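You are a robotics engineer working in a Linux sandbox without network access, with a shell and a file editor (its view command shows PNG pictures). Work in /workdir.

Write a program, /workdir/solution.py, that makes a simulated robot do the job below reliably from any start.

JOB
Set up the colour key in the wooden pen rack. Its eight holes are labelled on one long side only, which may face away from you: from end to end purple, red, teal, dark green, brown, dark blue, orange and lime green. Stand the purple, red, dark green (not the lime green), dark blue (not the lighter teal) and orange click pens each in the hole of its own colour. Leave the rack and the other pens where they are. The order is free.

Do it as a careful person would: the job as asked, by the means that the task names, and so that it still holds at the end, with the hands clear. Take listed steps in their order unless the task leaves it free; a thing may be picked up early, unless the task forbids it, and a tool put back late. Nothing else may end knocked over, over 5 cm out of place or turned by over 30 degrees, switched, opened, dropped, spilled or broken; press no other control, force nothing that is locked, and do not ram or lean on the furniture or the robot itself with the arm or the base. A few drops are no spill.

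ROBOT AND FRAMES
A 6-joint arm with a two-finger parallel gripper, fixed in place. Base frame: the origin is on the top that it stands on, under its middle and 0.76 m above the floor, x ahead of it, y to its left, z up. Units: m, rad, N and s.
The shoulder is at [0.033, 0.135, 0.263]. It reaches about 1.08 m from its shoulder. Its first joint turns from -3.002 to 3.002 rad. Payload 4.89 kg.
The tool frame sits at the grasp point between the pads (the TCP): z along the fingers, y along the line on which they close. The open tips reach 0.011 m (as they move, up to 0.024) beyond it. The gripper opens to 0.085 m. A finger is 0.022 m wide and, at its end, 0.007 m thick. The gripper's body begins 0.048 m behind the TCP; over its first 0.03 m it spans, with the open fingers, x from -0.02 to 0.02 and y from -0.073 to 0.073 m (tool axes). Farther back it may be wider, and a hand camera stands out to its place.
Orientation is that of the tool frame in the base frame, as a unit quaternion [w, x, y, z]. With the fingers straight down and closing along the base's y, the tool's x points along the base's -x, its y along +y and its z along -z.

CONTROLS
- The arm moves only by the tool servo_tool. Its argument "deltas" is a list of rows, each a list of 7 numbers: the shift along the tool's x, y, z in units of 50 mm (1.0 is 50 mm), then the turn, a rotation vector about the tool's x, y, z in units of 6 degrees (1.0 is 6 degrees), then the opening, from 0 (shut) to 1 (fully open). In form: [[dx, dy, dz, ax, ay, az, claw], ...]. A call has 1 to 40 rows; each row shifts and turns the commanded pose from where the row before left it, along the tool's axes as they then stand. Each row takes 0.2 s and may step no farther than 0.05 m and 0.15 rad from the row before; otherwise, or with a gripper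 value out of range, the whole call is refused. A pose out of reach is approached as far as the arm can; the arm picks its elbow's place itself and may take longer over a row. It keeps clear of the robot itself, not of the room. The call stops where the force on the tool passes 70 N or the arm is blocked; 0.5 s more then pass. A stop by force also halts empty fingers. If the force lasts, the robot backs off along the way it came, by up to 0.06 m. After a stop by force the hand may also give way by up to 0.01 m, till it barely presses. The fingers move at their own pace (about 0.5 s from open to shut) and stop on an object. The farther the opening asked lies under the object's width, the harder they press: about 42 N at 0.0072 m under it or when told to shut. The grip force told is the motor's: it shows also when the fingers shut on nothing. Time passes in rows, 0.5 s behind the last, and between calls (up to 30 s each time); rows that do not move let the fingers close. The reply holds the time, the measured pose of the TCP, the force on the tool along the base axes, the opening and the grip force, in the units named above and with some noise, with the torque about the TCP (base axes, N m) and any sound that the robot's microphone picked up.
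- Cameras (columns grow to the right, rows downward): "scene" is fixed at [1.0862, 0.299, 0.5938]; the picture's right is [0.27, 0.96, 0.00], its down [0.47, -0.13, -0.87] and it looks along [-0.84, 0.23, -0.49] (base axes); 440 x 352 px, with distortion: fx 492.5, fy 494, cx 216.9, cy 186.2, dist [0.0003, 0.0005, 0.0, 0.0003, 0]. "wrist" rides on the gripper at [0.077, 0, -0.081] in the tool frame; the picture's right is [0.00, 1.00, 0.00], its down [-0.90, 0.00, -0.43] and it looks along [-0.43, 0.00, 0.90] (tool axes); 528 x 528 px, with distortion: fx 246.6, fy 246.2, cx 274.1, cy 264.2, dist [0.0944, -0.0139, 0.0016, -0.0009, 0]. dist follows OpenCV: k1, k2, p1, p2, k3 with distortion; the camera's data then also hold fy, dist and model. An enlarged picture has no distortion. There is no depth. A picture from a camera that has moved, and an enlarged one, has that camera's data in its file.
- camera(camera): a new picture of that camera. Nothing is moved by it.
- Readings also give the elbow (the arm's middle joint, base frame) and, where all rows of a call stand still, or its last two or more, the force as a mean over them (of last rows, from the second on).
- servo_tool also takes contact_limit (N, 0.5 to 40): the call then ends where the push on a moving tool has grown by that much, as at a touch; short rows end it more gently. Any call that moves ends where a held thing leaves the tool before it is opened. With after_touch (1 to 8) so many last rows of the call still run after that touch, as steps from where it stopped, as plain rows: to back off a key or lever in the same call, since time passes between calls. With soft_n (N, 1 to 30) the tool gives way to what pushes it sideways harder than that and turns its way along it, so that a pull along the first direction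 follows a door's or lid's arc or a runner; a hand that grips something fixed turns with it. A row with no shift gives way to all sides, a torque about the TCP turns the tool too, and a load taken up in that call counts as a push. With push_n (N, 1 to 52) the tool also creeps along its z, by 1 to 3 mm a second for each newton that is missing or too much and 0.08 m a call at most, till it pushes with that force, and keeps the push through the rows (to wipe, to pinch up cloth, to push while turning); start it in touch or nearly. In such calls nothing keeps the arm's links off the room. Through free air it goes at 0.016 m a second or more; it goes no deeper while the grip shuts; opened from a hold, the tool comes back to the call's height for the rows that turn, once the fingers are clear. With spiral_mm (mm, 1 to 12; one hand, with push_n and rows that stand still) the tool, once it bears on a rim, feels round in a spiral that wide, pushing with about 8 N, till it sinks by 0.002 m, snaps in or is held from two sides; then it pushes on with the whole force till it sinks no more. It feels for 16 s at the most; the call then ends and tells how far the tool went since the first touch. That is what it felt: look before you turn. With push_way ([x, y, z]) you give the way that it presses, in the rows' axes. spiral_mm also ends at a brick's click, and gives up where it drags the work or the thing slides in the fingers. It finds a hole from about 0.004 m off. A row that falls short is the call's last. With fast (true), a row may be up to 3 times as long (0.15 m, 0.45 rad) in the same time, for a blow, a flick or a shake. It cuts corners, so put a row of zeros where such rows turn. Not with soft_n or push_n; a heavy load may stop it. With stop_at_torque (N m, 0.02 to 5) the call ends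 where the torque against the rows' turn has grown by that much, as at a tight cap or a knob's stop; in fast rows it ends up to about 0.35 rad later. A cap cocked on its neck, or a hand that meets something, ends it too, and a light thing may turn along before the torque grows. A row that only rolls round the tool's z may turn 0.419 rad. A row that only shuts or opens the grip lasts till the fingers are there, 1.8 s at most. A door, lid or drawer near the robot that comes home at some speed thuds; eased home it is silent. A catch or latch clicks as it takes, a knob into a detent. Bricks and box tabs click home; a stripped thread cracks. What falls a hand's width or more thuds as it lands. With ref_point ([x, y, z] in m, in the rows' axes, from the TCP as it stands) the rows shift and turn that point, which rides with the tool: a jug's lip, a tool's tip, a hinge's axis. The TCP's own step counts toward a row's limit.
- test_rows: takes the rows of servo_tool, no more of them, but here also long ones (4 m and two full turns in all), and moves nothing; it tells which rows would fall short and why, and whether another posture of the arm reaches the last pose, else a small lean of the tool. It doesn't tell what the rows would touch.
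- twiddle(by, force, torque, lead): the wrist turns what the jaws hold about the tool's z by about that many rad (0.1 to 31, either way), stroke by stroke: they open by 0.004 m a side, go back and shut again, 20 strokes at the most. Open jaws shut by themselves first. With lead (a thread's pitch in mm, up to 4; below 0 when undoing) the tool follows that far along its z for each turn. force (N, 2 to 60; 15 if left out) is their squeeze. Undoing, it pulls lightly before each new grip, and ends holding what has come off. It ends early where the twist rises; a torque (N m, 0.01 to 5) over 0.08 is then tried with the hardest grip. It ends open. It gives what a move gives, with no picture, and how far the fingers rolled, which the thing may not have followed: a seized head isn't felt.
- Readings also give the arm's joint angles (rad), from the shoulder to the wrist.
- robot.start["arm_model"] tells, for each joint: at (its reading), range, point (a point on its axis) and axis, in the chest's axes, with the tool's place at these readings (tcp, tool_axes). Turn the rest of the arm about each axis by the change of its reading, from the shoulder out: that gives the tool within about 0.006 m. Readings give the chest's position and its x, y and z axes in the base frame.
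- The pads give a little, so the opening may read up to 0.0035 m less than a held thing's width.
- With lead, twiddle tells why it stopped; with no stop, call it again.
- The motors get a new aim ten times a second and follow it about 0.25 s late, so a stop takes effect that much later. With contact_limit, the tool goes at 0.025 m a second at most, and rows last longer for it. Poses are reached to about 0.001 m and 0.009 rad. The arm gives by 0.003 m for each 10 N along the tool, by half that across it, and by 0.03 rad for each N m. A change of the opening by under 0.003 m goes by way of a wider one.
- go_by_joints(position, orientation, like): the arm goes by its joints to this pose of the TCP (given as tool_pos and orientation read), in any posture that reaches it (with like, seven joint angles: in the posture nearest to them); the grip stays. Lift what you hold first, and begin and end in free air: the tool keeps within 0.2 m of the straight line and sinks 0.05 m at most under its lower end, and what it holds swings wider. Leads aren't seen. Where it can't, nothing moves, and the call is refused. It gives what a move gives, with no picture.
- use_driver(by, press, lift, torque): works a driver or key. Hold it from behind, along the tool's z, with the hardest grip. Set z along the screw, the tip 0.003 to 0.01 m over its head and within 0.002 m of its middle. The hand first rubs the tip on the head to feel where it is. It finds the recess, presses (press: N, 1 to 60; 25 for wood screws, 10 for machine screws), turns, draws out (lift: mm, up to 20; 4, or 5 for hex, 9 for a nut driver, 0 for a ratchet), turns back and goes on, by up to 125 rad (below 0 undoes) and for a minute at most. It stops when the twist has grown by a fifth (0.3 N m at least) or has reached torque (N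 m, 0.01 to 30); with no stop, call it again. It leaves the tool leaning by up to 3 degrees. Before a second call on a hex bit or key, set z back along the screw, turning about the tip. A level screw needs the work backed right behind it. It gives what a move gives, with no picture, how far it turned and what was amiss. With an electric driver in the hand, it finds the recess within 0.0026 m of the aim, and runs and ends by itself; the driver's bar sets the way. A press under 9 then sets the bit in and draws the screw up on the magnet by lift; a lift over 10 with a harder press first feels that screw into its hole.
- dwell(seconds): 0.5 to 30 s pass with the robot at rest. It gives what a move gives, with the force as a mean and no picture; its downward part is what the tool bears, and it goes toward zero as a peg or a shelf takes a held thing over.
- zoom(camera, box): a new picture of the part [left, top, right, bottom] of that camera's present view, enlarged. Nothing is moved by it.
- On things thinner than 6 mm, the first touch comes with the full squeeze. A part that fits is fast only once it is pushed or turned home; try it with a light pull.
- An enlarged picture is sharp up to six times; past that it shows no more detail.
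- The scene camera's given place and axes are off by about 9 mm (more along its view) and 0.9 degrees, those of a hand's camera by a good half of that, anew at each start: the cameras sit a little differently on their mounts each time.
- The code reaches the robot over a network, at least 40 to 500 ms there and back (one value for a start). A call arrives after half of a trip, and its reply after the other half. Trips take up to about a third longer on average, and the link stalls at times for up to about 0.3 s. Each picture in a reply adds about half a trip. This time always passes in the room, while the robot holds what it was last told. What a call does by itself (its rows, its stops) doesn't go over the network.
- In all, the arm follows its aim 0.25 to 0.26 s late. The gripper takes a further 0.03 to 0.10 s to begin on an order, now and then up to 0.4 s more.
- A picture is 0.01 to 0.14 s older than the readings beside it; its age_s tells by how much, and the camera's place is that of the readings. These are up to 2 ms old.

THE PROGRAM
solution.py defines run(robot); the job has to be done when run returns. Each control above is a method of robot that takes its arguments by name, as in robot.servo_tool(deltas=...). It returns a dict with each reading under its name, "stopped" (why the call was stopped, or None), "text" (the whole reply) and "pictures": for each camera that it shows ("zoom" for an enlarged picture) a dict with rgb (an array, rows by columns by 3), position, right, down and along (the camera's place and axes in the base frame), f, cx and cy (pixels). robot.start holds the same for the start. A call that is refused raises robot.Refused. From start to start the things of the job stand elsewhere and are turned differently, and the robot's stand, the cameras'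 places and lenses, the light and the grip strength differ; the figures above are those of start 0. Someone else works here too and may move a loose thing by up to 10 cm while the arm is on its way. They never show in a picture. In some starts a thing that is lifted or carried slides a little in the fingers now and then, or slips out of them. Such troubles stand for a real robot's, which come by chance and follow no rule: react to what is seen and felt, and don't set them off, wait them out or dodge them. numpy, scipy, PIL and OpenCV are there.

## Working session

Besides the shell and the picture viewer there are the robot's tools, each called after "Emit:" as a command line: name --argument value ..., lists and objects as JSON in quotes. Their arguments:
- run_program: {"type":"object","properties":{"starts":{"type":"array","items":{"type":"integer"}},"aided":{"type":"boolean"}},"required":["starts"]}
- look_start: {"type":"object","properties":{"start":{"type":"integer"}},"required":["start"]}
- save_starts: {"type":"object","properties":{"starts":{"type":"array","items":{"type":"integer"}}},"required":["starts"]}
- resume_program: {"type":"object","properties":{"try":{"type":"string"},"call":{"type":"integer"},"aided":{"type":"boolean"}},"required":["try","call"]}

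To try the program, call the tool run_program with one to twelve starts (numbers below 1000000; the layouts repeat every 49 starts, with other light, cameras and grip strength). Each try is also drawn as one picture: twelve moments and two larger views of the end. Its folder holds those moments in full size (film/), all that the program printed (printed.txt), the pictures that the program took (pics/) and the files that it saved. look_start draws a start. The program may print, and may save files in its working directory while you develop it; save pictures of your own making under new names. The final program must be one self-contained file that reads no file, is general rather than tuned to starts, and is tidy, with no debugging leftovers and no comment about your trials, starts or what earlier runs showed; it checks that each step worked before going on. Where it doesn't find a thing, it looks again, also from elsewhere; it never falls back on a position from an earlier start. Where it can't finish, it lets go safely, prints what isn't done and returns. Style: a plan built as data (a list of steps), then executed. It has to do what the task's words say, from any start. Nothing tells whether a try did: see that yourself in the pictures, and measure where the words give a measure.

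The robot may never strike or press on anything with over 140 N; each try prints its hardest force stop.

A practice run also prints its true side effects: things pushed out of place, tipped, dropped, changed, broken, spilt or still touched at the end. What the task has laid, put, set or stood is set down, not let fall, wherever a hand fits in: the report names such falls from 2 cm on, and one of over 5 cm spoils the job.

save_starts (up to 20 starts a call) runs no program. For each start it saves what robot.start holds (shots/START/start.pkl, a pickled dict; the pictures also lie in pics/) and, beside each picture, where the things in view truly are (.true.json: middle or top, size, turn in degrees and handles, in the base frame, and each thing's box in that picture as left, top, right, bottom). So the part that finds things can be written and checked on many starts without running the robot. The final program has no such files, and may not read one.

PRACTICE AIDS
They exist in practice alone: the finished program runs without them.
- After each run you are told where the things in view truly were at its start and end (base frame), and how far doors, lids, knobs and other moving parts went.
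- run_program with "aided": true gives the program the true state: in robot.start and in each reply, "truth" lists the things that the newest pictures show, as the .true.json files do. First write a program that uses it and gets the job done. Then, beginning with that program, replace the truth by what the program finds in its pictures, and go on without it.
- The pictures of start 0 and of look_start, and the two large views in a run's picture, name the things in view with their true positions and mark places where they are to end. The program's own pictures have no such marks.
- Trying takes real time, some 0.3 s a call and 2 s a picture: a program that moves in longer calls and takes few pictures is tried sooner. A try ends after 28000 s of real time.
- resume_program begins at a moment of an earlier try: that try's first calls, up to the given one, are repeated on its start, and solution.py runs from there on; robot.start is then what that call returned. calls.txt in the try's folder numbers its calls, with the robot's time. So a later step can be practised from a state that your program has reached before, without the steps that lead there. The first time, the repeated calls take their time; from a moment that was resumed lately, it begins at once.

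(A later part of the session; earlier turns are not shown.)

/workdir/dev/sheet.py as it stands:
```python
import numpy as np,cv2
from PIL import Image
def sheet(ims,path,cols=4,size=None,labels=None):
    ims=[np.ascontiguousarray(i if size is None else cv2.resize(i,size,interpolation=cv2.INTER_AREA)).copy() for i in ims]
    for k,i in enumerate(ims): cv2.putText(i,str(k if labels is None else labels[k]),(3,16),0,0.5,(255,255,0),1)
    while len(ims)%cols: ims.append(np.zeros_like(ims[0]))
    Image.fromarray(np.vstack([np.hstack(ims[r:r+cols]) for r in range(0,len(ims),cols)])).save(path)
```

View /workdir/dev/a.png

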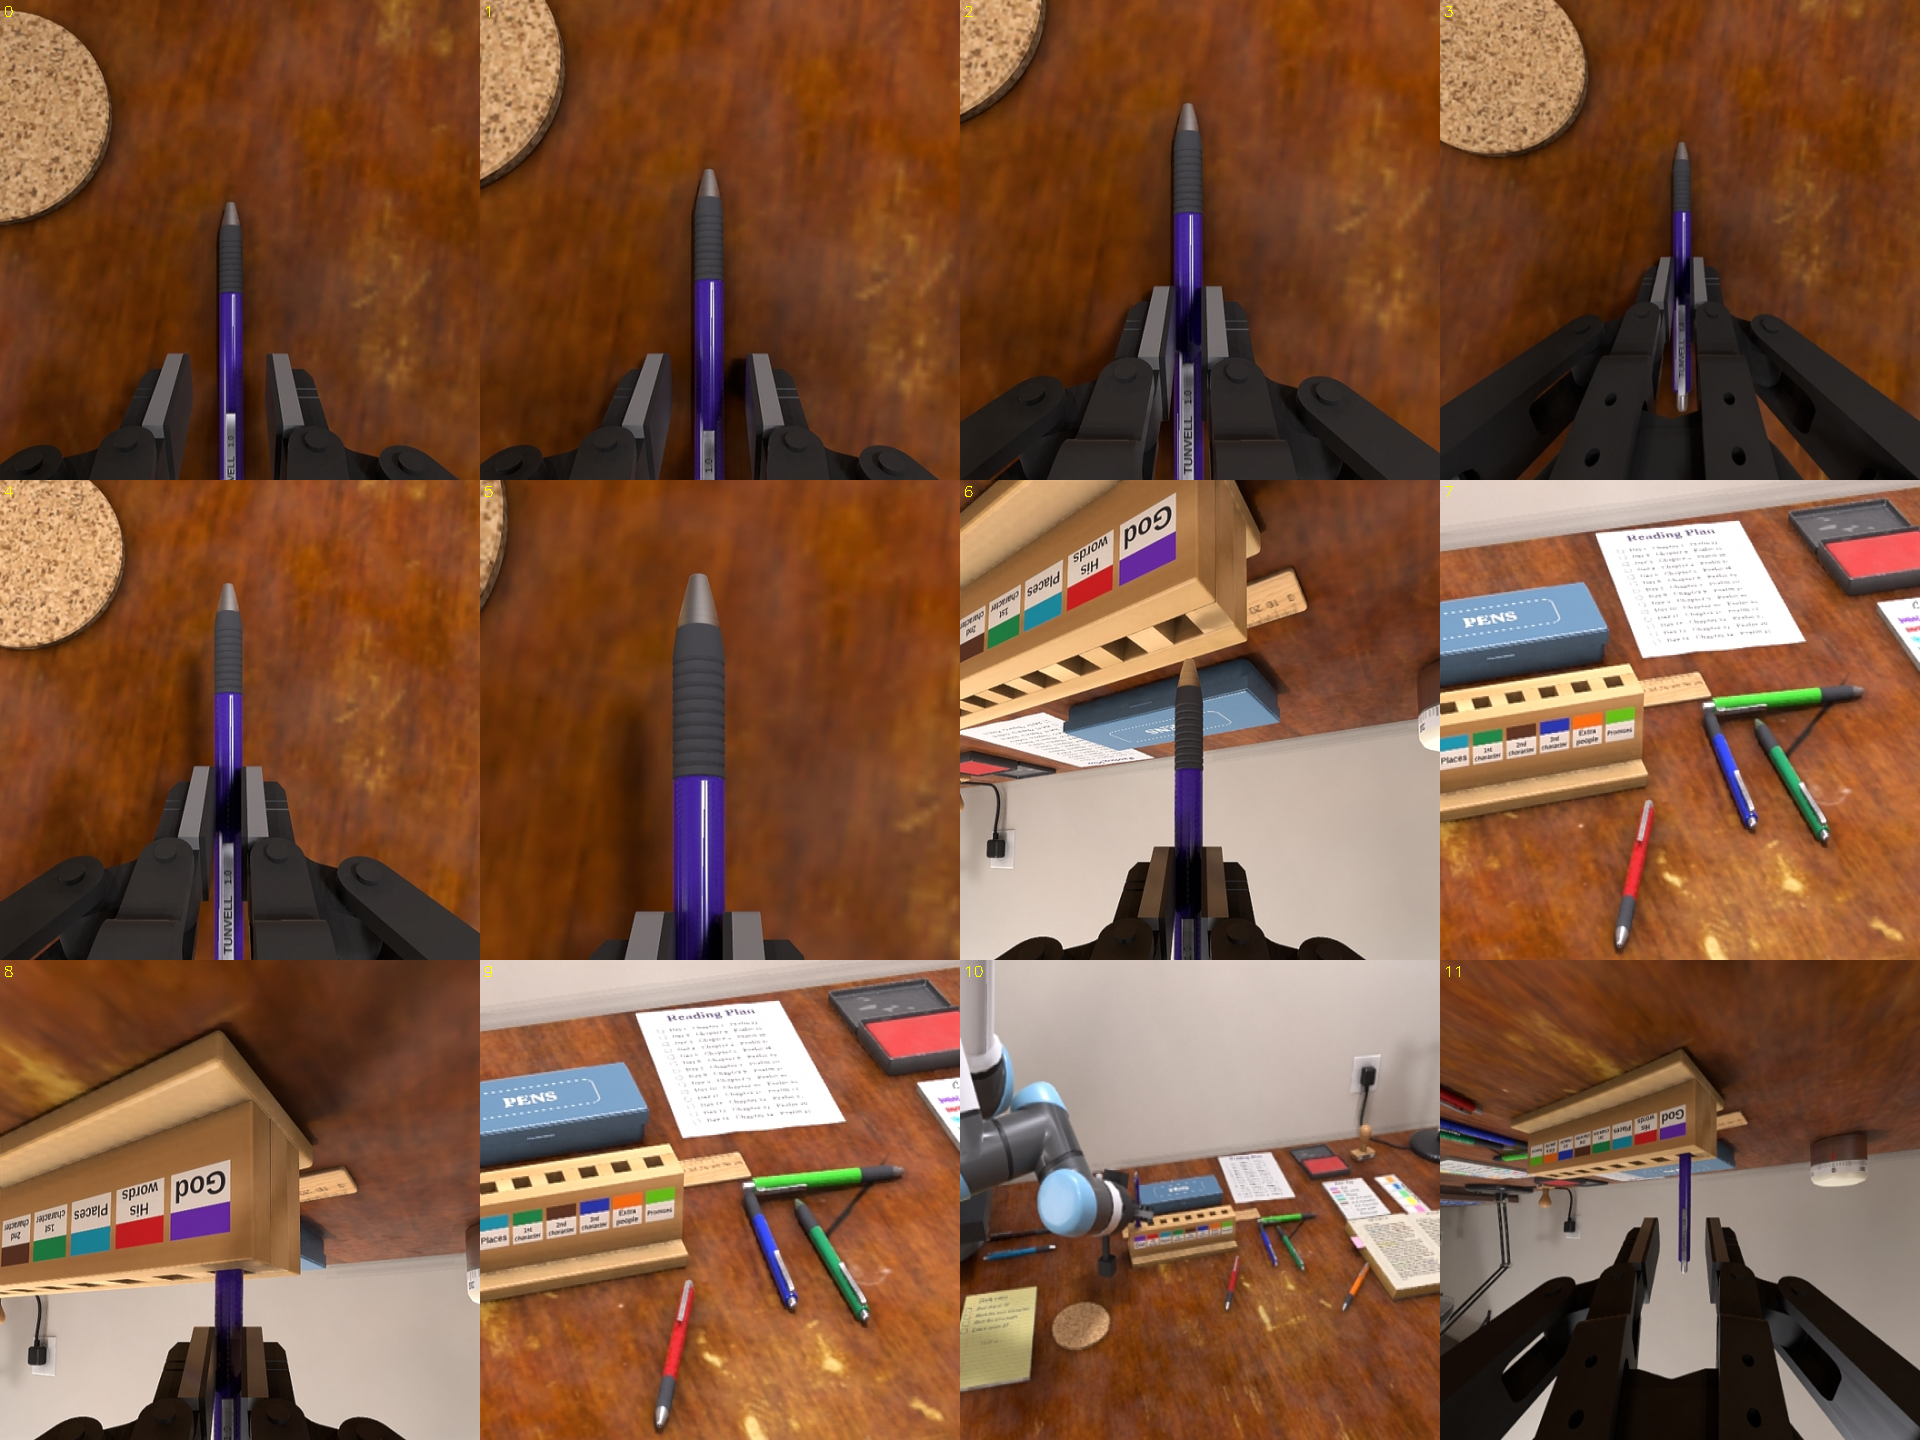

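```bash
cd /workdir; cat > dev/p1_base.py <<'E'
"""Stands five click pens, tip down, each in the rack hole that bears its colour."""
import itertools
from collections import namedtuple

import cv2
import numpy as np
from scipy import ndimage
from scipy.optimize import least_squares
from scipy.spatial import cKDTree
from scipy.spatial.transform import Rotation

DEG = np.pi / 180
UP = np.array([0.0, 0.0, 1.0])

LABELS = ["purple", "red", "teal", "dark green", "brown", "dark blue", "orange", "lime green"]
WANTED = ["purple", "red", "dark green", "dark blue", "orange"]

# The rack. Its x runs along the holes, from purple to lime green.
RACK_TOP, RACK_FLOOR = 0.058, 0.010
RACK_HALF_LENGTH, RACK_HALF_WIDTH, FOOT_HALF_WIDTH = 0.110, 0.019, 0.036
HOLE_HALF = 0.007
HOLE_X = (np.arange(8) - 3.5) * 0.026

# A pen. Places on it count from its middle toward its tip.
PEN_RADIUS, PEN_HALF = 0.005, 0.067

# The hand.
FULL_OPEN, PICK_OPEN, RELEASE_OPEN = 0.085, 0.022, 0.021
FINGER_END, FINGER_HALF, FINGER_THICK = 0.024, 0.011, 0.007
TRAVEL_Z = 0.20


class Trouble(Exception):
    """A step did not work."""


# ---------------------------------------------------------------- geometry

def unit(v):
    return v / np.linalg.norm(v, axis=-1, keepdims=True)


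def heading(yaw):
    return np.array([np.cos(yaw), np.sin(yaw), 0.0])


def yaw_of(v):
    return np.arctan2(v[1], v[0])


def wrap(angle):
    return (angle + np.pi) % (2 * np.pi) - np.pi


def turn(vector):
    return cv2.Rodrigues(np.asarray(vector, float))[0]


def turn_vector(matrix):
    return Rotation.from_matrix(matrix).as_rotvec()


def at_height(point, z):
    return np.array([point[0], point[1], z])


class Pose(namedtuple("Pose", "p yaw tilt roll", defaults=(0.0, 0.0))):
    """A tool pose. The camera's side faces `yaw`, the fingers are raised that way from
    straight down by `tilt`, and the whole is rolled about that level line by `roll`."""

    @classmethod
    def from_axes(cls, p, axes):
        side = axes[:, 1]
        yaw = yaw_of(side) + np.pi / 2
        ahead = heading(yaw)
        return cls(p, yaw, np.arctan2(ahead @ axes[:, 2], ahead @ axes[:, 0]), -np.arcsin(side[2]))

    @property
    def axes(self):
        c, s = np.cos(self.tilt), np.sin(self.tilt)
        tilted = np.array([[c, 0, s], [0, -1, 0], [s, 0, -c]])
        return turn(self.yaw * UP) @ turn([self.roll, 0, 0]) @ tilted

    def to_base(self, points):
        return self.p + np.asarray(points) @ self.axes.T

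    def shifted(self, by):
        return self._replace(p=self.p + by)

    def raised_to(self, z):
        return self._replace(p=at_height(self.p, max(z, self.p[2])))

    def placing(self, tool_point, place):
        """The pose, turned as this one, that brings a point of the tool to a place."""
        return self._replace(p=place - self.axes @ tool_point)


def between(a, b, step=0.04, angle=0.12):
    """Evenly spaced poses from a (left out) to b."""
    change = np.subtract(b[1:], a[1:])
    swing = np.hypot(change[0], change[1]) + abs(change[2])
    count = int(np.ceil(max(np.linalg.norm(b.p - a.p) / step, swing / angle, 1)))
    return [Pose(a.p + t * (b.p - a.p), *(a[1:] + t * change)) for t in np.arange(1, count + 1) / count]


class Pen(namedtuple("Pen", "middle way")):
    """A pen's middle and the unit vector toward its tip."""

    def point(self, s):
        return self.middle + np.multiply.outer(s, self.way)

    def distance(self, points):
        s = np.clip((points - self.middle) @ self.way, -PEN_HALF, PEN_HALF)
        return np.linalg.norm(points - self.point(s), axis=-1) - PEN_RADIUS

    def to_base(self, pose):
        return Pen(pose.to_base(self.middle), pose.axes @ self.way)

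    def to_tool(self, pose):
        return Pen((self.middle - pose.p) @ pose.axes, self.way @ pose.axes)


class Rack(namedtuple("Rack", "x y yaw")):
    def to_base(self, points):
        return np.asarray(points) @ turn(self.yaw * UP).T + [self.x, self.y, 0]

    def to_rack(self, points):
        return (np.asarray(points) - [self.x, self.y, 0]) @ turn(self.yaw * UP)

    def mouth(self, colour):
        return self.to_base([HOLE_X[LABELS.index(colour)], 0, RACK_TOP])

    def distance(self, points):
        local = self.to_rack(points)
        local[..., :2] = np.abs(local[..., :2])
        blocks = [(RACK_HALF_LENGTH, RACK_HALF_WIDTH, RACK_TOP), (RACK_HALF_LENGTH, FOOT_HALF_WIDTH, RACK_FLOOR)]
        return np.min([np.linalg.norm(np.maximum(local - b, 0), axis=-1) + np.minimum((local - b).max(-1), 0)
                       for b in blocks], axis=0)


def hand_outline(opening, camera):
    """Points on the outside of the fingers, the hand and its camera, in the tool frame."""
    g = opening / 2
    # z, half size along x, outer y and inner y of a finger with its links
    levels = np.array([[-0.080, 0.020, 0.062 + g / 4, 0.0],
                       [-0.060, 0.019, 0.063 + g / 4, 0.0],
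                       [-0.023, 0.015, g + 0.031, g],
                       [-0.013, 0.012, g + 0.013, g],
                       [FINGER_END, FINGER_HALF, g + FINGER_THICK, g]])
    points = []
    for z in np.linspace(levels[0, 0], FINGER_END, 27):
        x, outer, inner = (np.interp(z, levels[:, 0], column) for column in levels.T[1:])
        ring = [(i * x, outer) for i in (-1, -0.5, 0, 0.5, 1)]
        ring += [(i * x, y) for i in (-1, 1) for y in np.arange(inner, outer - 0.004, 0.009)]
        points += [(u, side * v, z) for u, v in ring for side in (-1, 1)]
    angles = np.arange(0, 360, 15) * DEG
    for z in np.arange(-0.070, -0.25, -0.012):
        points += [(0.039 * np.cos(a), 0.044 * np.sin(a), z) for a in angles]
    points += [camera + np.multiply(corner, 0.02) for corner in itertools.product((-1, 0, 1), repeat=3)]
    return np.array(points)


# ---------------------------------------------------------------- the arm

class Arm:
    """Moves the tool, and knows the arm's joints well enough to tell what is in reach."""

    ELBOW, WRIST, ROLL = 3, 5, 6

    def __init__(self, robot):
        self.robot = robot
        self.state = robot.start
        self.model = {key: np.array(value) for key, value in robot.start["arm_model"].items()}
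        self.chest = np.array(robot.start["chest position"])
        self.chest_axes = np.array(robot.start["chest axes"]).T
        self.asked_opening = min(self.opening, FULL_OPEN)

    @property
    def pose(self):
        w, x, y, z = self.state["orientation"]
        return Pose.from_axes(np.array(self.state["tool_pos"]), Rotation.from_quat([x, y, z, w]).as_matrix())

    @property
    def opening(self):
        return self.state["opening"]

    def _forward(self, joints):
        """The tool's place, axes and Jacobian at these joint angles."""
        axes, origin, pivots, spins = self.chest_axes, self.chest, [], []
        for point, axis, angle in zip(self.model["point"], self.model["axis"], joints - self.model["at"]):
            pivots.append(origin + axes @ point)
            spins.append(axes @ axis)
            axes = axes @ turn(axis * angle)
            origin = pivots[-1] - axes @ point
        place = origin + axes @ self.model["tcp"]
        jacobian = np.hstack([np.cross(spins, place - np.array(pivots)), spins]).T
        return place, axes @ self.model["tool_axes"].T, jacobian

    def _follow(self, path):
        """Joint angles along a path from here, with the last joint unbounded; None if out of reach."""
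        joints, track = np.array(self.state["joint angles"]), []
        low, high = self.model["range"][:self.ROLL].T
        for pose in path:
            aim = pose.axes
            for _ in range(12):
                place, axes, jacobian = self._forward(joints)
                error = np.r_[pose.p - place, np.cross(axes.T, aim.T).sum(0) / 2]
                if np.abs(error).max() < 1e-3:
                    break
                joints = joints + jacobian.T @ np.linalg.solve(jacobian @ jacobian.T + 1e-5 * np.eye(6), error)
            else:
                return None
            if np.any(joints[:self.ROLL] < low - 1e-3) or np.any(joints[:self.ROLL] > high + 1e-3):
                return None
            track.append(joints)
        return np.array(track)

    def reach(self, goal, margin=0.04):
        """The goal with its yaw wound the way that the wrist can turn; None if it is out of easy reach."""
        here = self.pose
        upright = [here, here._replace(tilt=0.0, roll=0.0), Pose(goal.p, here.yaw + wrap(goal.yaw - here.yaw))]
        goal = goal._replace(yaw=upright[-1].yaw)
        stops = upright + [goal]
        track = self._follow([pose for a, b in zip(stops, stops[1:]) for pose in between(a, b, 0.15, 0.4)])
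        if track is None:
            return None
        joints, ranges = track[-1], self.model["range"]
        roll = wrap(joints[self.ROLL])
        if (abs(roll) > ranges[self.ROLL, 1] - margin or joints[self.ELBOW] > ranges[self.ELBOW, 1] - 4 * margin
                or abs(np.sin(joints[self.WRIST])) < 0.3):
            return None
        return goal._replace(yaw=goal.yaw + joints[self.ROLL] - roll)

    def _send(self, path, rest=0, **options):
        """Runs the tool through the poses, then rests for some rows. Tells whether it got through."""
        track = self._follow(path)
        if track is None:
            raise Trouble("the way is out of the arm's reach")
        limit = self.model["range"][self.ROLL, 1] - 0.01
        excess = track[:, self.ROLL] - np.clip(track[:, self.ROLL], -limit, limit)
        claw = self.asked_opening / FULL_OPEN
        place, axes, rows = self.pose.p, self.pose.axes, []
        for pose, over in zip(path, excess):
            aim = pose.axes @ turn([0, 0, -over])
            rows.append([*((pose.p - place) @ axes / 0.05), *(turn_vector(axes.T @ aim) / (6 * DEG)), claw])
            place, axes = pose.p, aim
        rows = np.array(rows + [[0] * 6 + [claw]] * rest).tolist()
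        for first in range(0, len(rows), 40):
            self.state = self.robot.servo_tool(deltas=rows[first:first + 40], **options)
            if self.state["stopped"]:
                return False
        return True

    def move(self, *stops, step=0.04):
        """Goes through the poses in straight lines and comes to rest."""
        path = [self.pose]
        for stop in stops:
            wound = self.reach(stop, margin=-0.08)
            if wound is None:
                raise Trouble("a pose is out of the arm's reach")
            path += between(path[-1], wound, step)
        if not self._send(path[1:], rest=3):
            raise Trouble(self.state["stopped"])

    def settle(self, goal, within=0.0008):
        """Goes to a pose close by, and corrects what the arm misses it by."""
        for _ in range(4):
            self.move(goal, step=0.015)
            if np.linalg.norm(self.pose.p - goal.p) < within:
                break

    def feel(self, goal, force=3.0):
        """Creeps toward a pose, and tells whether the tool touched something on the way."""
        here = self.pose
        goal = goal._replace(yaw=here.yaw + wrap(goal.yaw - here.yaw))
        return not self._send(between(here, goal, step=0.003), contact_limit=force)

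    def grip(self, opening):
        self.asked_opening = opening
        self.state = self.robot.servo_tool(deltas=[[0.0] * 6 + [opening / FULL_OPEN]] * 3)
E
cat > dev/t_kin.py <<'E'
import sys,pickle,time; sys.path.insert(0,'dev')
from p1_base import *
from sheet import sheet
np.set_printoptions(precision=4,suppress=True,linewidth=150)
class R: pass
for i in range(0,30,4):
    r=R(); r.start=pickle.load(open(f'shots/{i}/start.pkl','rb')); a=Arm(r); w=r.start['pictures']['wrist']
    print(i,(w['position']-a.pose.p)@a.pose.axes,w['along']@a.pose.axes,w['cx'],w['cy'],w['fy'],w['dist'])
p=Pose(np.zeros(3),1.0,-0.7,0.2); print(Pose.from_axes(p.p,p.axes))
for y in (0.419,0.575):
  for h in (-45,-30,-15,0,15,30,45,150,180,210):
    g=Pose(np.array([0.162,y,0.097])+0.022*heading(h*DEG),h*DEG,-60*DEG); t=time.time(); w=a.reach(g); t=time.time()-t
    if w is None: print(y,h,None); continue
    m=w._replace(tilt=0.)
    print(y,h,round(w.yaw/DEG),a._follow(between(a.pose,m)+between(m,w))[-1],round(t,3))
L=pickle.load(open('runs/004_start0/log.pkl','rb'))
def ov(pic,pose,op,k):
    im=cv2.resize(pic['rgb'],None,fx=k,fy=k,interpolation=cv2.INTER_CUBIC)
    P=(pose.to_base(hand_outline(op,np.array([.077,0,-.081])))-pic['position'])@np.array([pic['right'],pic['down'],pic['along']]).T
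    uv=(P[:,:2]/P[:,2:]*pic['f']+[pic['cx'],pic['cy']])*k
    for u,v in uv: cv2.circle(im,(int(u),int(v)),1,(0,255,0),-1)
    return im
a.state={'tool_pos':[0.3304, 0.561, 0.0897],'orientation':[-0.169, 0.222, 0.96, 0.036]}
i1=ov(L[-1]['pictures']['zoom'],a.pose,0,2)
L=pickle.load(open('runs/005_start0/log.pkl','rb')); a.state=L[10]['r']
i2=ov(L[10]['pictures']['scene'],a.pose,0.01,5)[550:1250,250:950]
sheet([i1,i2],'dev/a.png',2,(700,700))
E
python3 dev/t_kin.py
```

```text
0 [ 0.0782 -0.0012 -0.0814] [-0.4313  0.0016  0.9023] 274.1 264.2 246.2 [ 0.0944 -0.0139  0.0016 -0.0009  0.    ]
4 [ 0.0773  0.001  -0.0817] [-0.4314 -0.0001  0.9022] 274.1 264.2 246.2 [ 0.0944 -0.0139  0.0016 -0.0009  0.    ]
8 [ 0.0777 -0.0015 -0.0816] [-0.4294  0.0008  0.9031] 274.1 264.2 246.2 [ 0.0944 -0.0139  0.0016 -0.0009  0.    ]
12 [ 0.0767 -0.001  -0.0812] [-0.4298 -0.0016  0.9029] 274.1 264.2 246.2 [ 0.0944 -0.0139  0.0016 -0.0009  0.    ]
16 [ 0.0772  0.0011 -0.0815] [-0.4302  0.      0.9027] 274.1 264.2 246.2 [ 0.0944 -0.0139  0.0016 -0.0009  0.    ]
20 [ 0.0776  0.0007 -0.0814] [-0.4301 -0.0008  0.9028] 274.1 264.2 246.2 [ 0.0944 -0.0139  0.0016 -0.0009  0.    ]
24 [ 0.076  -0.0008 -0.0814] [-0.4304  0.0004  0.9026] 274.1 264.2 246.2 [ 0.0944 -0.0139  0.0016 -0.0009  0.    ]
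28 [ 0.078  -0.0007 -0.0814] [-0.4296  0.0004  0.9031] 274.1 264.2 246.2 [ 0.0944 -0.0139  0.0016 -0.0009  0.    ]
Pose(p=array([0., 0., 0.]), yaw=np.float64(0.9999999999999999), tilt=np.float64(-0.6999999999999998), roll=np.float64(0.19999999999999998))
0.419 -45 315 [ 0.3912  0.4036  0.      2.4958  2.3128  0.644  -2.2643] 0.005
0.419 -30 330 [ 0.4665  0.4411  0.      2.2972  1.9787  0.7609 -2.4901] 0.005
0.419 -15 345 [ 0.5522  0.5086  0.      2.111   1.7482  0.8895 -2.6543] 0.005
0.419 0 360 [ 0.6437  0.5813  0.      1.9412  1.577   1.024  -2.7824] 0.005
0.419 15 375 [ 0.7383  0.6496  0.      1.7914  1.4466  1.1621 -2.8888] 0.005
0.419 30 390 [ 0.8342  0.7085  0.      1.6664  1.3493  1.3027 -2.9822] 0.005
0.419 45 None
0.419 150 150 [1.5015 0.6058 0.     1.9844 1.9399 2.4624 2.3451] 0.003
0.419 180 180 [1.5571 0.6446 0.     2.3382 3.0058 2.6179 1.5443] 0.003
0.419 210 210 [1.447  0.9237 0.     2.5272 4.2579 2.3338 0.5847] 0.003
0.575 -45 315 [ 0.7177  0.642   0.      2.1943  2.7203  0.5275 -1.7048] 0.004
0.575 -30 330 [ 0.7401  0.6347  0.      1.9908  2.1435  0.5995 -2.1356] 0.005
0.575 -15 345 [ 0.7834  0.6987  0.      1.7634  1.7469  0.7239 -2.4298] 0.005
0.575 0 360 [ 0.8403  0.7882  0.      1.5394  1.4704  0.8695 -2.6322] 0.005
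0.575 15 375 [ 0.9062  0.883   0.      1.327   1.2648  1.0235 -2.782 ] 0.005
0.575 30 390 [ 0.9776  0.9738  0.      1.1322  1.1063  1.181  -2.902 ] 0.005
0.575 45 405 [ 1.0522  1.0532  0.      0.965   0.9869  1.3402 -3.0055] 0.004
0.575 150 150 [1.5172 0.8445 0.     1.4706 1.6495 2.4528 2.3647] 0.004
0.575 180 180 [1.5608 0.7757 0.     1.8996 2.6921 2.618  1.5515] 0.003
0.575 210 210 [1.49   0.8724 0.     2.1332 3.783  2.3644 0.627 ] 0.003
```

View /workdir/dev/a.png

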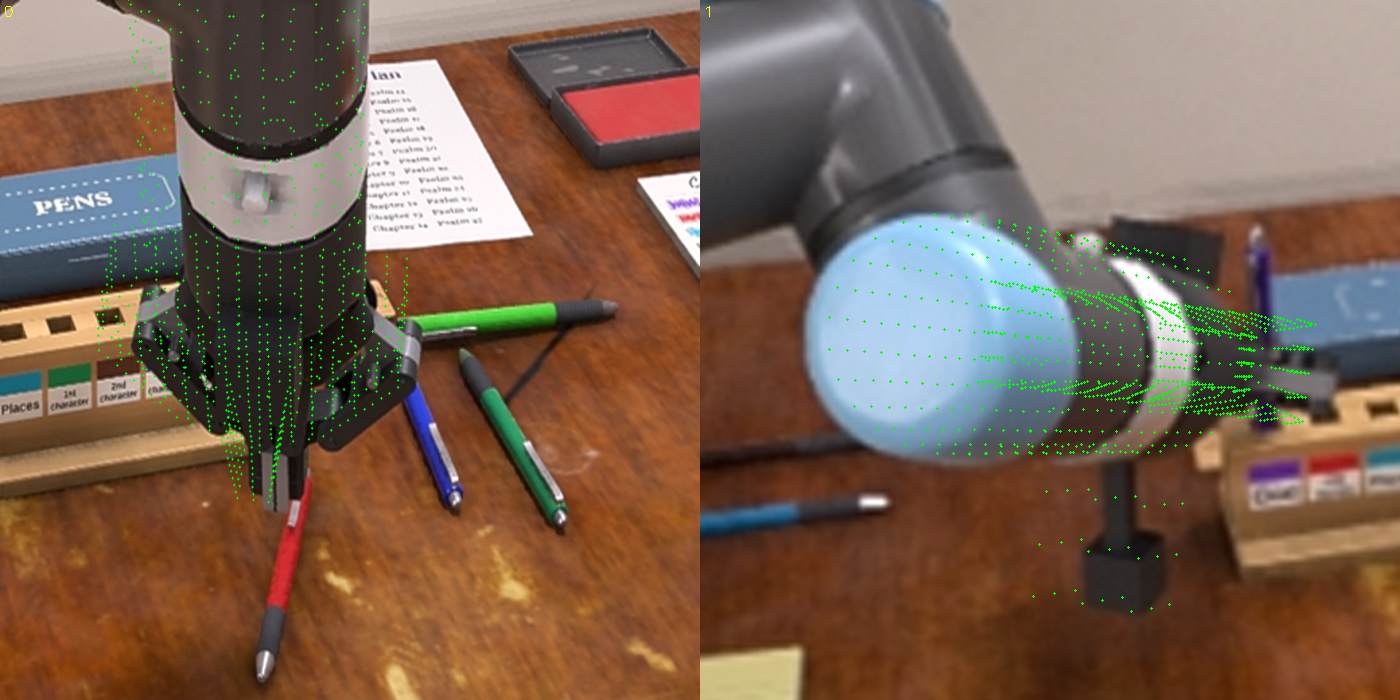

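```bash
cd /workdir; cat > dev/t1.py <<'E'
import sys,pickle,time; sys.path.insert(0,'dev')
from p1_base import *
from sheet import sheet
np.set_printoptions(precision=4,suppress=True,linewidth=150)
class R: pass
r=R(); r.start=pickle.load(open(f'shots/0/start.pkl','rb')); a=Arm(r)
L=pickle.load(open('runs/005_start0/log.pkl','rb'))
for c in L:
    a.state=c['r']; w=list(c['pictures'].values())[0]
    if w['position'][0]<1: print((w['position']-a.pose.p)@a.pose.axes,w['along']@a.pose.axes,w['f'],w['cx'],w['cy'])
import json
mind=[]
for i in range(30):
    t=json.load(open(f'shots/{i}/pics/000_scene.true.json'))['things']
    P=[Pen(np.array(x['centre']),heading(x['yaw']*DEG)) for x in t if 'click pen' in x['name'] and 'lime' not in x['name']]
    rk=Rack(0.162,0.51,np.pi/2)
    s=np.linspace(-0.025,0.0,6)
    print(i,'pen-pen at grasp',round(min(q.distance(p.point(s)).min() for p in P for q in P+[Pen(np.array([.16,.765,.005]),heading(np.pi/2))] if p is not q),3),'rack',round(min(rk.distance(p.point(s)).min() for p in P),3),end=' | ')
sheet([pickle.load(open(f'shots/{i}/start.pkl','rb'))['pictures']['wrist']['rgb'] for i in (3,4,5,6,7,8,13,15,16,17,19,20,21,23,27,29)],'dev/a.png',4,(440,440))
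E
python3 dev/t1.py
```

```text
[ 0.0778 -0.0011 -0.0809] [-0.4308  0.0033  0.9024] 399.5 263.7 358.5
[ 0.0776 -0.0012 -0.0809] [-0.431   0.0033  0.9025] 399.5 263.7 358.5
[ 0.0776 -0.001  -0.0809] [-0.4311  0.0015  0.9024] 397.4 263.7 285.2
[ 0.0776 -0.001  -0.0809] [-0.4311  0.0015  0.9024] 246.6 274.1 264.2
[ 0.0781 -0.0013 -0.0809] [-0.431   0.0014  0.9024] 397.4 263.7 285.2
[ 0.0781 -0.0013 -0.0809] [-0.431   0.0014  0.9024] 734.0 263.9 420.0
[ 0.0771  0.0015 -0.0812] [-0.4312 -0.0008  0.9022] 400.0 263.7 373.2
[ 0.0768  0.0015 -0.0814] [-0.4317 -0.0007  0.9021] 400.0 263.7 373.2
[ 0.0771  0.0014 -0.081 ] [-0.4324  0.001   0.9016] 246.6 274.1 264.2
0 pen-pen at grasp 0.029 rack 0.066 | 1 pen-pen at grasp 0.037 rack 0.036 | 2 pen-pen at grasp 0.042 rack 0.091 | 3 pen-pen at grasp 0.045 rack 0.05 | 4 pen-pen at grasp 0.058 rack 0.035 | 5 pen-pen at grasp 0.037 rack 0.029 | 6 pen-pen at grasp 0.04 rack 0.025 | 7 pen-pen at grasp 0.028 rack 0.091 | 8 pen-pen at grasp 0.043 rack 0.076 | 9 pen-pen at grasp 0.033 rack 0.058 | 10 pen-pen at grasp 0.058 rack 0.083 | 11 pen-pen at grasp 0.005 rack 0.106 | 12 pen-pen at grasp 0.041 rack 0.043 | 13 pen-pen at grasp 0.029 rack 0.045 | 14 pen-pen at grasp 0.009 rack 0.054 | 15 pen-pen at grasp 0.024 rack 0.053 | 16 pen-pen at grasp 0.037 rack 0.062 | 17 pen-pen at grasp 0.056 rack 0.048 | 18 pen-pen at grasp 0.019 rack 0.037 | 19 pen-pen at grasp 0.036 rack 0.1 | 20 pen-pen at grasp 0.04 rack 0.069 | 21 pen-pen at grasp 0.05 rack 0.08 | 22 pen-pen at grasp 0.067 rack 0.108 | 23 pen-pen at grasp 0.058 rack 0.112 | 24 pen-pen at grasp 0.046 rack 0.067 | 25 pen-pen at grasp 0.029 rack 0.082 | 26 pen-pen at grasp 0.049 rack 0.087 | 27 pen-pen at grasp 0.017 rack 0.078 | 28 pen-pen at grasp 0.049 rack 0.09 | 29 pen-pen at grasp 0.015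 rack 0.055 | 
```

View /workdir/dev/a.png

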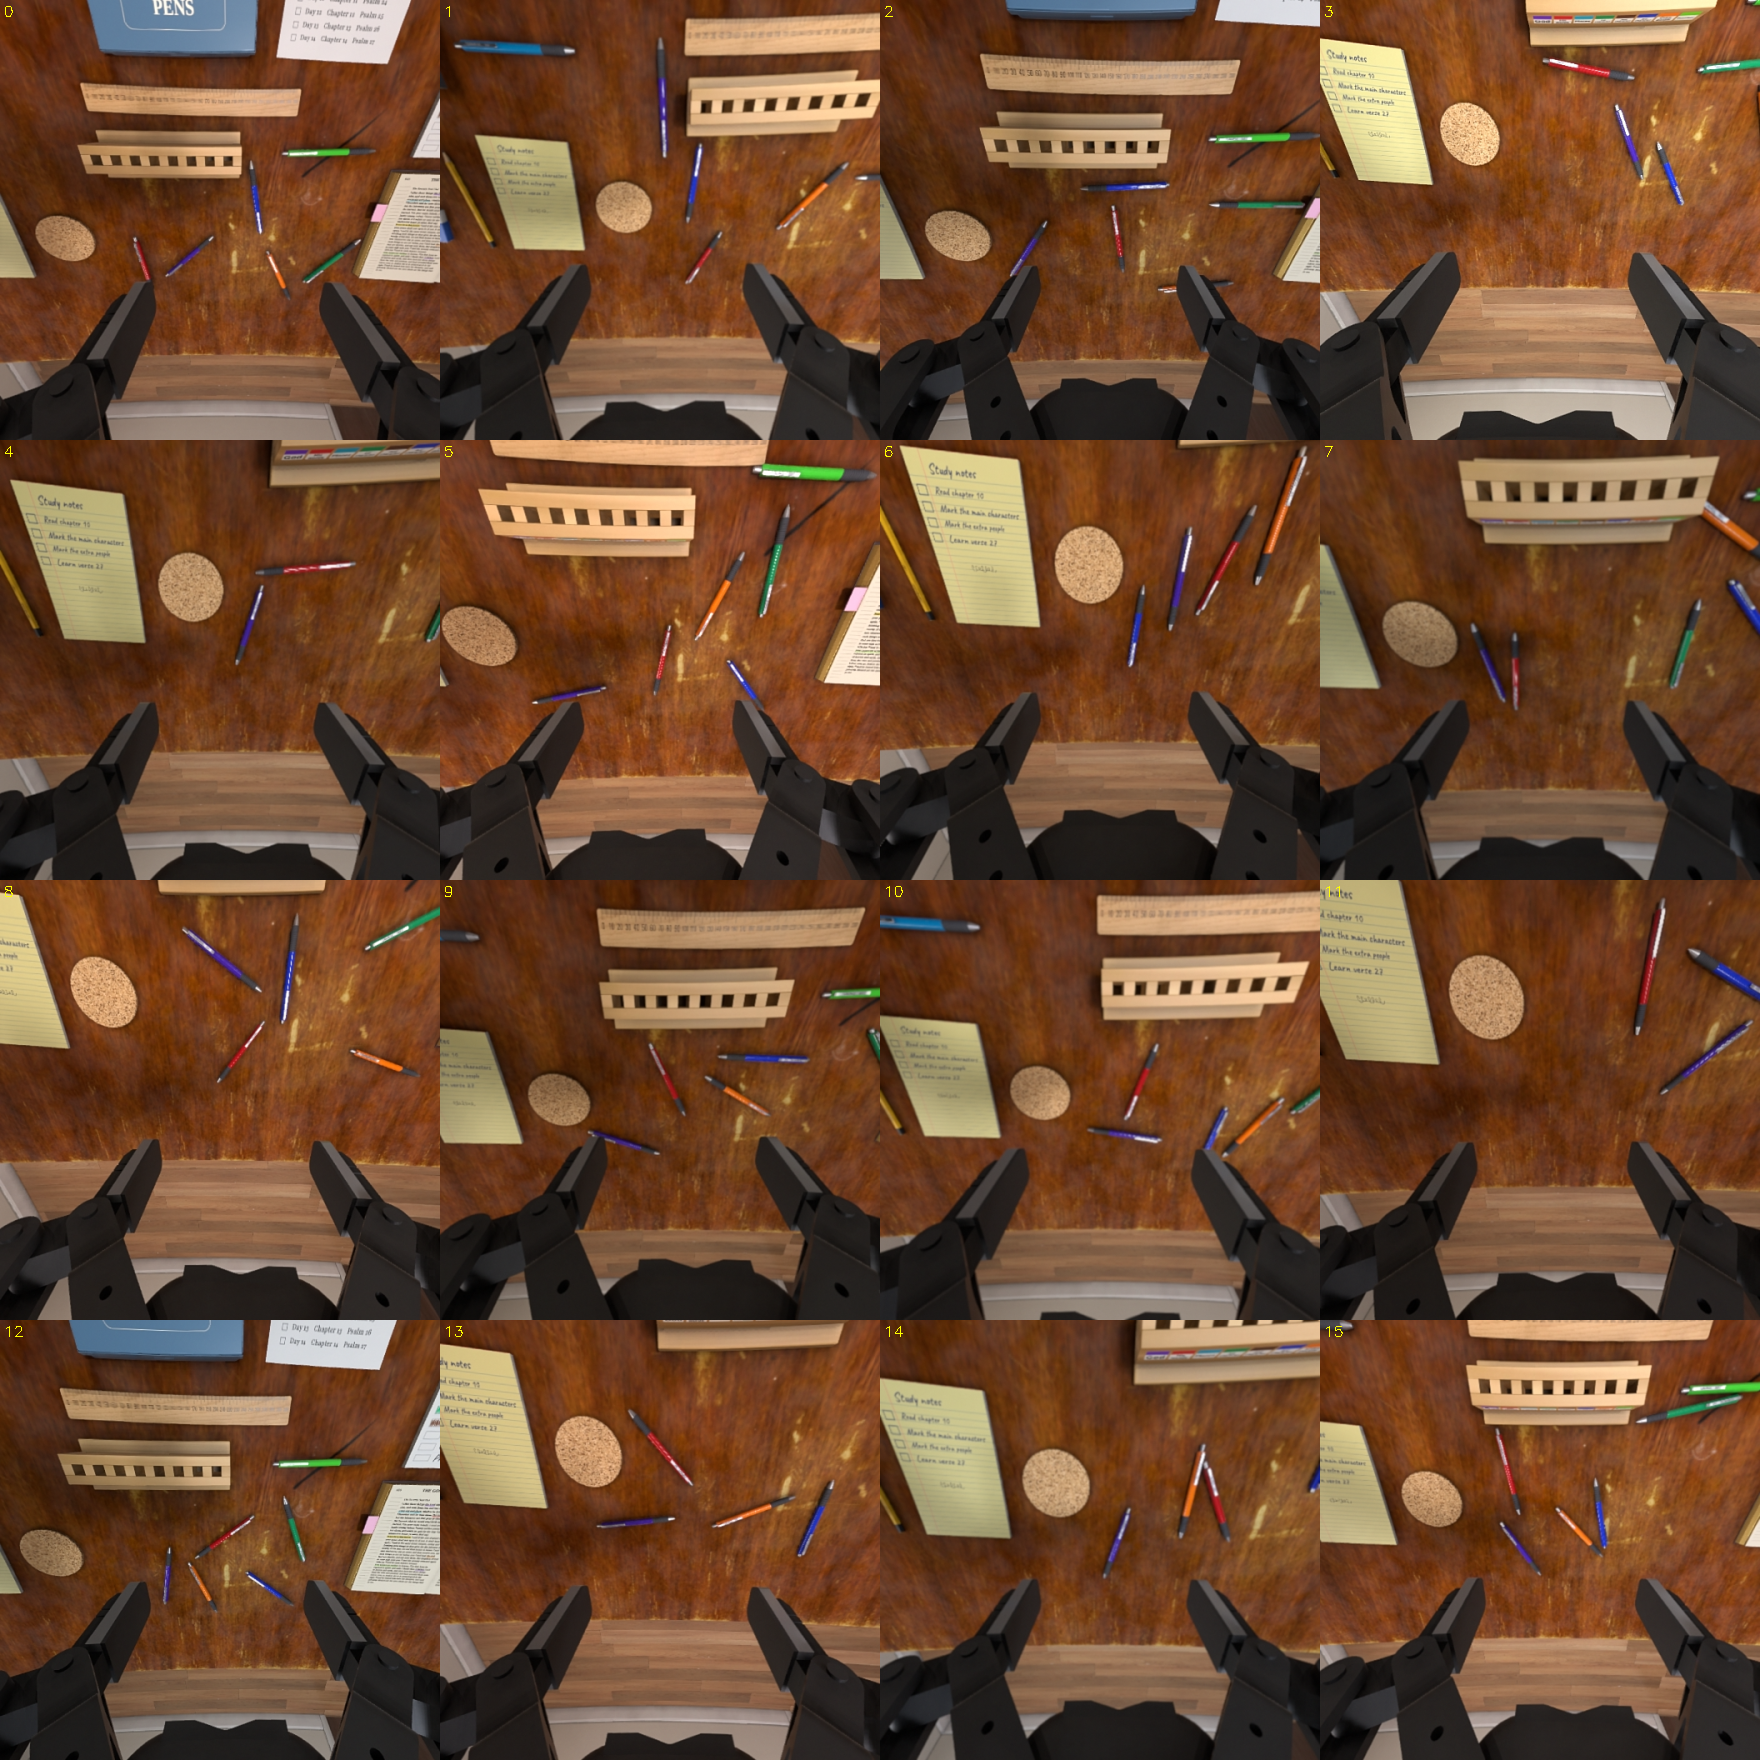

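```bash
cd /workdir; cat > dev/p3_desk.py <<'E'


# ---------------------------------------------------------------- the desk and the room on it

class Desk:
    """What is known of the things on the desk."""

    def __init__(self, camera):
        self.camera = camera
        self.rack = None
        self.lying = {}
        self.standing = set()
        self.clutter = None

    def distance(self, points, but=None, standing=None):
        """Each point's distance from the nearest thing other than the pen named `but`."""
        nearest = self.rack.distance(points)
        for colour, pen in self.lying.items():
            if colour != but:
                nearest = np.minimum(nearest, pen.distance(points))
        for colour in (self.standing if standing is None else standing) - {but}:
            upright = Pen(at_height(self.rack.mouth(colour), RACK_FLOOR + PEN_HALF), -UP)
            lean = 0.002 + 0.07 * np.clip(points[..., 2] - RACK_TOP, 0, 0.09)
            nearest = np.minimum(nearest, upright.distance(points) - lean)
        if self.clutter is not None:
            nearest = np.minimum(nearest, self.clutter.query(points, distance_upper_bound=0.06)[0] - 0.002)
        return nearest

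    def room(self, poses, opening, but=None, held=None, standing=None):
        """The least gap that the hand, with the pen that it holds, leaves at any of the poses."""
        outline = hand_outline(opening, self.camera)
        body = outline[outline[:, 2] < -0.02]
        if held is not None:
            outline = np.vstack([outline, held.point(np.linspace(-PEN_HALF, PEN_HALF, 15))])
        return min(min(self.distance(pose.to_base(outline), but, standing).min(), pose.to_base(body)[:, 2].min())
                   for pose in poses)


def grasp_pose(pen, s, tilt, roll, twist):
    """The pose with the fingertips down beside the pen, their lowest edge at its place s."""
    pose = Pose(np.zeros(3), yaw_of(pen.way) + twist * DEG, tilt * DEG + np.arcsin(pen.way[2]) * np.cos(twist * DEG),
                roll * DEG)
    depth = (PEN_RADIUS - (PICK_OPEN / 2 + FINGER_THICK) * abs(np.sin(pose.roll))) / np.cos(pose.roll)
    down = turn(heading(pose.yaw) * pose.roll) @ -UP
    return pose.placing([-np.sign(pose.tilt) * FINGER_HALF, 0, FINGER_END], pen.point(s) + depth * down)


def ranked(*choices):
    """All combinations of the keys of some {value: cost} tables, the cheapest first."""
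    return sorted(itertools.product(*choices), key=lambda keys: sum(c[k] for c, k in zip(choices, keys)))


# Place on the pen (m), then tilt, roll and twist (degrees), each with its cost.
STANDING_GRASPS = ranked({-0.018: 0, -0.012: 1, -0.024: 1, -0.007: 3, -0.034: 4, -0.045: 5},
                         {30: 0, 22: 1.2, 40: 2.2}, {0: 0, 5: 2.5, -5: 2.5}, {0: 0, 5: 1.5, -5: 1.5, 10: 3, -10: 3})
SHIFTING_GRASPS = ranked({0.0: 0, 0.015: 0.5, -0.012: 0.6, 0.04: 2, -0.03: 3, -0.05: 4},
                         {0: 0, 15: 1, 30: 2, 45: 3}, {0: 0, 6: 2, -6: 2, 11: 5, -11: 5, 15: 9, -15: 9},
                         {0: 0, 180: 0.1})


def choose_grasp(arm, desk, colour, grasps, gap, standing=None):
    """The first of the grasps that is in reach and leaves this gap all the way down, or None."""
    for grasp in grasps:
        pose = grasp_pose(desk.lying[colour], *grasp)
        way_down = (pose.shifted(UP * z) for z in (0, 0.01, 0.025, 0.05, 0.08, 0.11))
        if all(desk.room([p], PICK_OPEN, colour, standing=standing) >= gap for p in way_down):
            if arm.reach(pose) and arm.reach(pose.raised_to(TRAVEL_Z)):
                return grasp
    return None


def upright_pose(held, back, tip):
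    """The pose that holds the pen tip down at `tip`, with the wrist lying toward the yaw `back`."""
    across = unit(np.cross(held.way, np.cross([0, 1, 0], held.way)))
    in_tool = np.array([held.way, across, np.cross(held.way, across)])
    side = heading(back - np.pi / 2)
    in_base = np.array([-UP, side, np.cross(-UP, side)])
    return Pose.from_axes(np.zeros(3), in_base.T @ in_tool).placing(held.point(PEN_HALF), tip)
E
sed -i 's/^def hand_outline/@functools.lru_cache\ndef hand_outline/; s/^import itertools/import functools\nimport itertools/' dev/p1_base.py
cat > dev/aided.py <<'E'

import pickle, traceback
np.set_printoptions(precision=4,suppress=True,linewidth=160)
TN={'purple':'purple','red':'red','dark green':'green','dark blue':'blue','orange':'orange'}
def run(robot):
    log=[]
    try: job(robot,log)
    except Exception: traceback.print_exc(); print(traceback.format_exc())
    pickle.dump(log,open('log.pkl','wb'))
def job(robot,log):
    arm=Arm(robot); desk=Desk((0.077,0,-0.081)); T={}
    def snap(tag,box=None,cam='wrist'):
        c=robot.camera(camera=cam) if box is None else robot.zoom(camera=cam,box=box)
        log.append(dict(tag=tag,pic=list(c['pictures'].values())[0],truth=c['truth'],state={k:v for k,v in arm.state.items() if k not in('pictures','truth')}))
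        T.update({t['name']:t for t in c['truth']})
        a,b=np.array(T['purple rack hole']['top']),np.array(T['orange rack hole']['top'])
        m=a+unit(b-a)*0.091; rk=Rack(m[0],m[1],yaw_of(b-a))
        if desk.rack and np.hypot(rk.x-desk.rack.x,rk.y-desk.rack.y)>0.002: print('RACK MOVED',tag,desk.rack,rk)
        desk.rack=rk
        for col in WANTED:
            t=T[TN[col]+' click pen']
            if col in desk.standing or col==holding: continue
            p=Pen(np.array(t['centre']),heading(t['yaw']*DEG))
            if col in desk.lying and np.linalg.norm(p.middle-desk.lying[col].middle)>0.003: print('MOVED',col,tag,arm.state['time'],desk.lying[col],t)
            desk.lying[col]=p
    holding=None
    desk.lying['lime green']=Pen(np.array([.16,.765,.005]),heading(np.pi/2))
    arm.move(arm.pose.raised_to(0.36))
    snap('scene',None,'scene')
    def camat(x,y,z,yaw,tilt): return Pose(np.zeros(3),yaw*DEG,tilt*DEG).placing(desk.camera,np.array([x,y,z]))
    L,Rr,M=[0,0,290,290],[238,0,528,290],[129,0,419,290]
    arm.move(camat(0.29,0.57,0.46,180,8)); snap('s0',L); snap('s0',Rr)
    arm.move(camat(0.30,0.76,0.38,100,8)); snap('s1',M)
    arm.move(camat(0.30,0.51,0.29,180,35)); snap('s2',M)
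    arm.move(camat(0.30,0.44,0.38,270,8)); snap('s3',M)
    arm.move(camat(0.162,0.51,0.30,180,8)); snap('s4',M)
    todo=list(WANTED)[::-1]
    todo.sort(key=lambda c: choose_grasp(arm,desk,c,STANDING_GRASPS[:40],0.004,set(WANTED)) is not None)
    for attempt in range(14):
      if not todo: break
      try:
        col=next((c for c in todo if choose_grasp(arm,desk,c,STANDING_GRASPS,0.003)),todo[0])
        g=choose_grasp(arm,desk,col,STANDING_GRASPS,0.003); direct=g is not None
        if not direct: g=choose_grasp(arm,desk,col,SHIFTING_GRASPS,0.002)
        print(arm.state['time'],col,g,direct)
        pen=desk.lying[col]; pose=grasp_pose(pen,*g)
        arm.asked_opening=FULL_OPEN
        arm.move(pose.raised_to(TRAVEL_Z)); snap('high '+col,[154,144,394,384])
        if np.linalg.norm(pen.middle-desk.lying[col].middle)>0.003: continue
        arm.grip(PICK_OPEN)
        arm.move(pose.shifted(UP*0.03)); arm.settle(pose.shifted(UP*0.014)); snap('low '+col,[94,120,454,480])
        if np.linalg.norm(pen.middle-desk.lying[col].middle)>0.003:
            arm.move(arm.pose.raised_to(TRAVEL_Z)); continue
        t=arm.feel(pose.shifted(-UP*0.002)); e=arm.pose.p-pose.p
        if g[2]: arm.grip(0.014); arm.feel(arm.pose.shifted(-UP*0.003))
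        arm.grip(0); snap('shut '+col,[94,120,454,480]); print('   touch',t,e*1000,'open',arm.opening,arm.state['force'],arm.state['finger_force'])
        held=desk.lying.pop(col).to_tool(arm.pose); holding=col
        held=Pen(held.middle*[1,0,1],unit(held.way*[1,0,1]))
        def check(tag):
            nonlocal held
            snap(tag+' '+col,[94,100,454,460] if tag!='off' else [114,0,434,320]); t=T[TN[col]+' click pen']
            m=(np.array(t['centre'])-arm.pose.p)@arm.pose.axes
            w=min((np.r_[heading(t['yaw']*DEG)[:2]*np.cos(t['tilt']*DEG),s*np.sin(t['tilt']*DEG)]@arm.pose.axes for s in(1,-1)),key=lambda w:np.linalg.norm(w-held.way))
            if np.linalg.norm(m-held.middle)>0.0018 or np.linalg.norm(w-held.way)>0.025:
                print('   SLID',tag,(m-held.middle)*1000,w,held.way,arm.opening); held=Pen(m*[1,0,1],unit(w*[1,0,1]))
            if arm.opening<0.005: raise Trouble('lost')
        z=0.07 if desk.distance(arm.pose.p[None])[0]>-1 and desk.rack.distance(arm.pose.p)>0.11 else TRAVEL_Z
        arm.move(arm.pose.raised_to(z),step=0.025); check('lift')
        if not direct:
            C=np.array([[x,y,0.005] for x in np.arange(.3,.41,.02) for y in np.arange(.42,.76,.02)])
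            spot=max(C,key=lambda c: desk.distance(Pen(c,pen.way).point(np.linspace(-.067,.067,9))).min())
            down=arm.pose.placing(held.middle,spot)
            arm.move(down.raised_to(z),down.shifted(UP*0.015)); arm.feel(down.shifted(-UP*0.004)); arm.grip(0.016); holding=None
            arm.move(arm.pose.raised_to(TRAVEL_Z)); snap('laid '+col); continue
        mouth=desk.rack.mouth(col)
        opts=[(min(desk.room([upright_pose(held,h*DEG,mouth+UP*dz) for dz in(-0.048,-0.02,0.015)],RELEASE_OPEN),0.008)-abs(h+15)*1e-5,h) for h in range(-40,41,5) if arm.reach(upright_pose(held,h*DEG,mouth))]
        rm,h=max(opts); print('   back',h,round(rm,4),'z',z); h*=DEG
        off=upright_pose(held,h,mouth+UP*0.025+heading(h)*0.06)
        arm.move(off._replace(tilt=0.0,p=at_height(off.p+heading(h)*0.07,max(z,0.12))),off); check('off')
        mouth=desk.rack.mouth(col)
        arm.move(upright_pose(held,h,mouth+UP*0.025)); arm.settle(upright_pose(held,h,mouth+UP*0.012)); check('hover'); snap('hover2 '+col,[174,50,374,250])
        mouth=desk.rack.mouth(col); errs=[]
        for dz in (0.005,-0.004,-0.014,-0.056):
            goal=upright_pose(held,h,mouth+UP*dz); t=arm.feel(goal); errs.append(((arm.pose.p-goal.p)*1000).round(1).tolist())
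            if t: break
        print('   ins',errs,t,held.to_base(arm.pose).point(PEN_HALF),arm.state['force']); check('in')
        arm.grip(RELEASE_OPEN); holding=None
        arm.move(arm.pose.shifted(heading(h)*0.06+UP*0.035),step=0.02); desk.standing.add(col); snap('done '+col,[114,40,434,360]); print('   ',T[TN[col]+' click pen'])
        if T[TN[col]+' click pen']['tilt']>70: todo.remove(col)
        else: desk.standing.discard(col); snap('x')
        arm.move(arm.pose.raised_to(TRAVEL_Z)._replace(tilt=0.0))
      except Trouble as e:
        print('TROUBLE',arm.state['time'],e,arm.state['text'][-200:],arm.pose); holding=None
        arm.move(arm.pose.raised_to(TRAVEL_Z+0.03),arm.pose.raised_to(TRAVEL_Z+0.03)._replace(tilt=0.0)); arm.grip(FULL_OPEN)
        arm.move(camat(0.29,0.57,0.46,180,8)); snap('lost',L); snap('lost',Rr); print(T[TN[col]+' click pen'])
    arm.asked_opening=FULL_OPEN
    arm.move(camat(0.33,0.51,0.29,180,40)); snap('end',M)
    arm.move(camat(0.162,0.51,0.32,180,8)); snap('end2',M)
    print('todo',todo)
E
cat dev/p1_base.py dev/p3_desk.py dev/aided.py > solution.py
```

```text
(no output)
```

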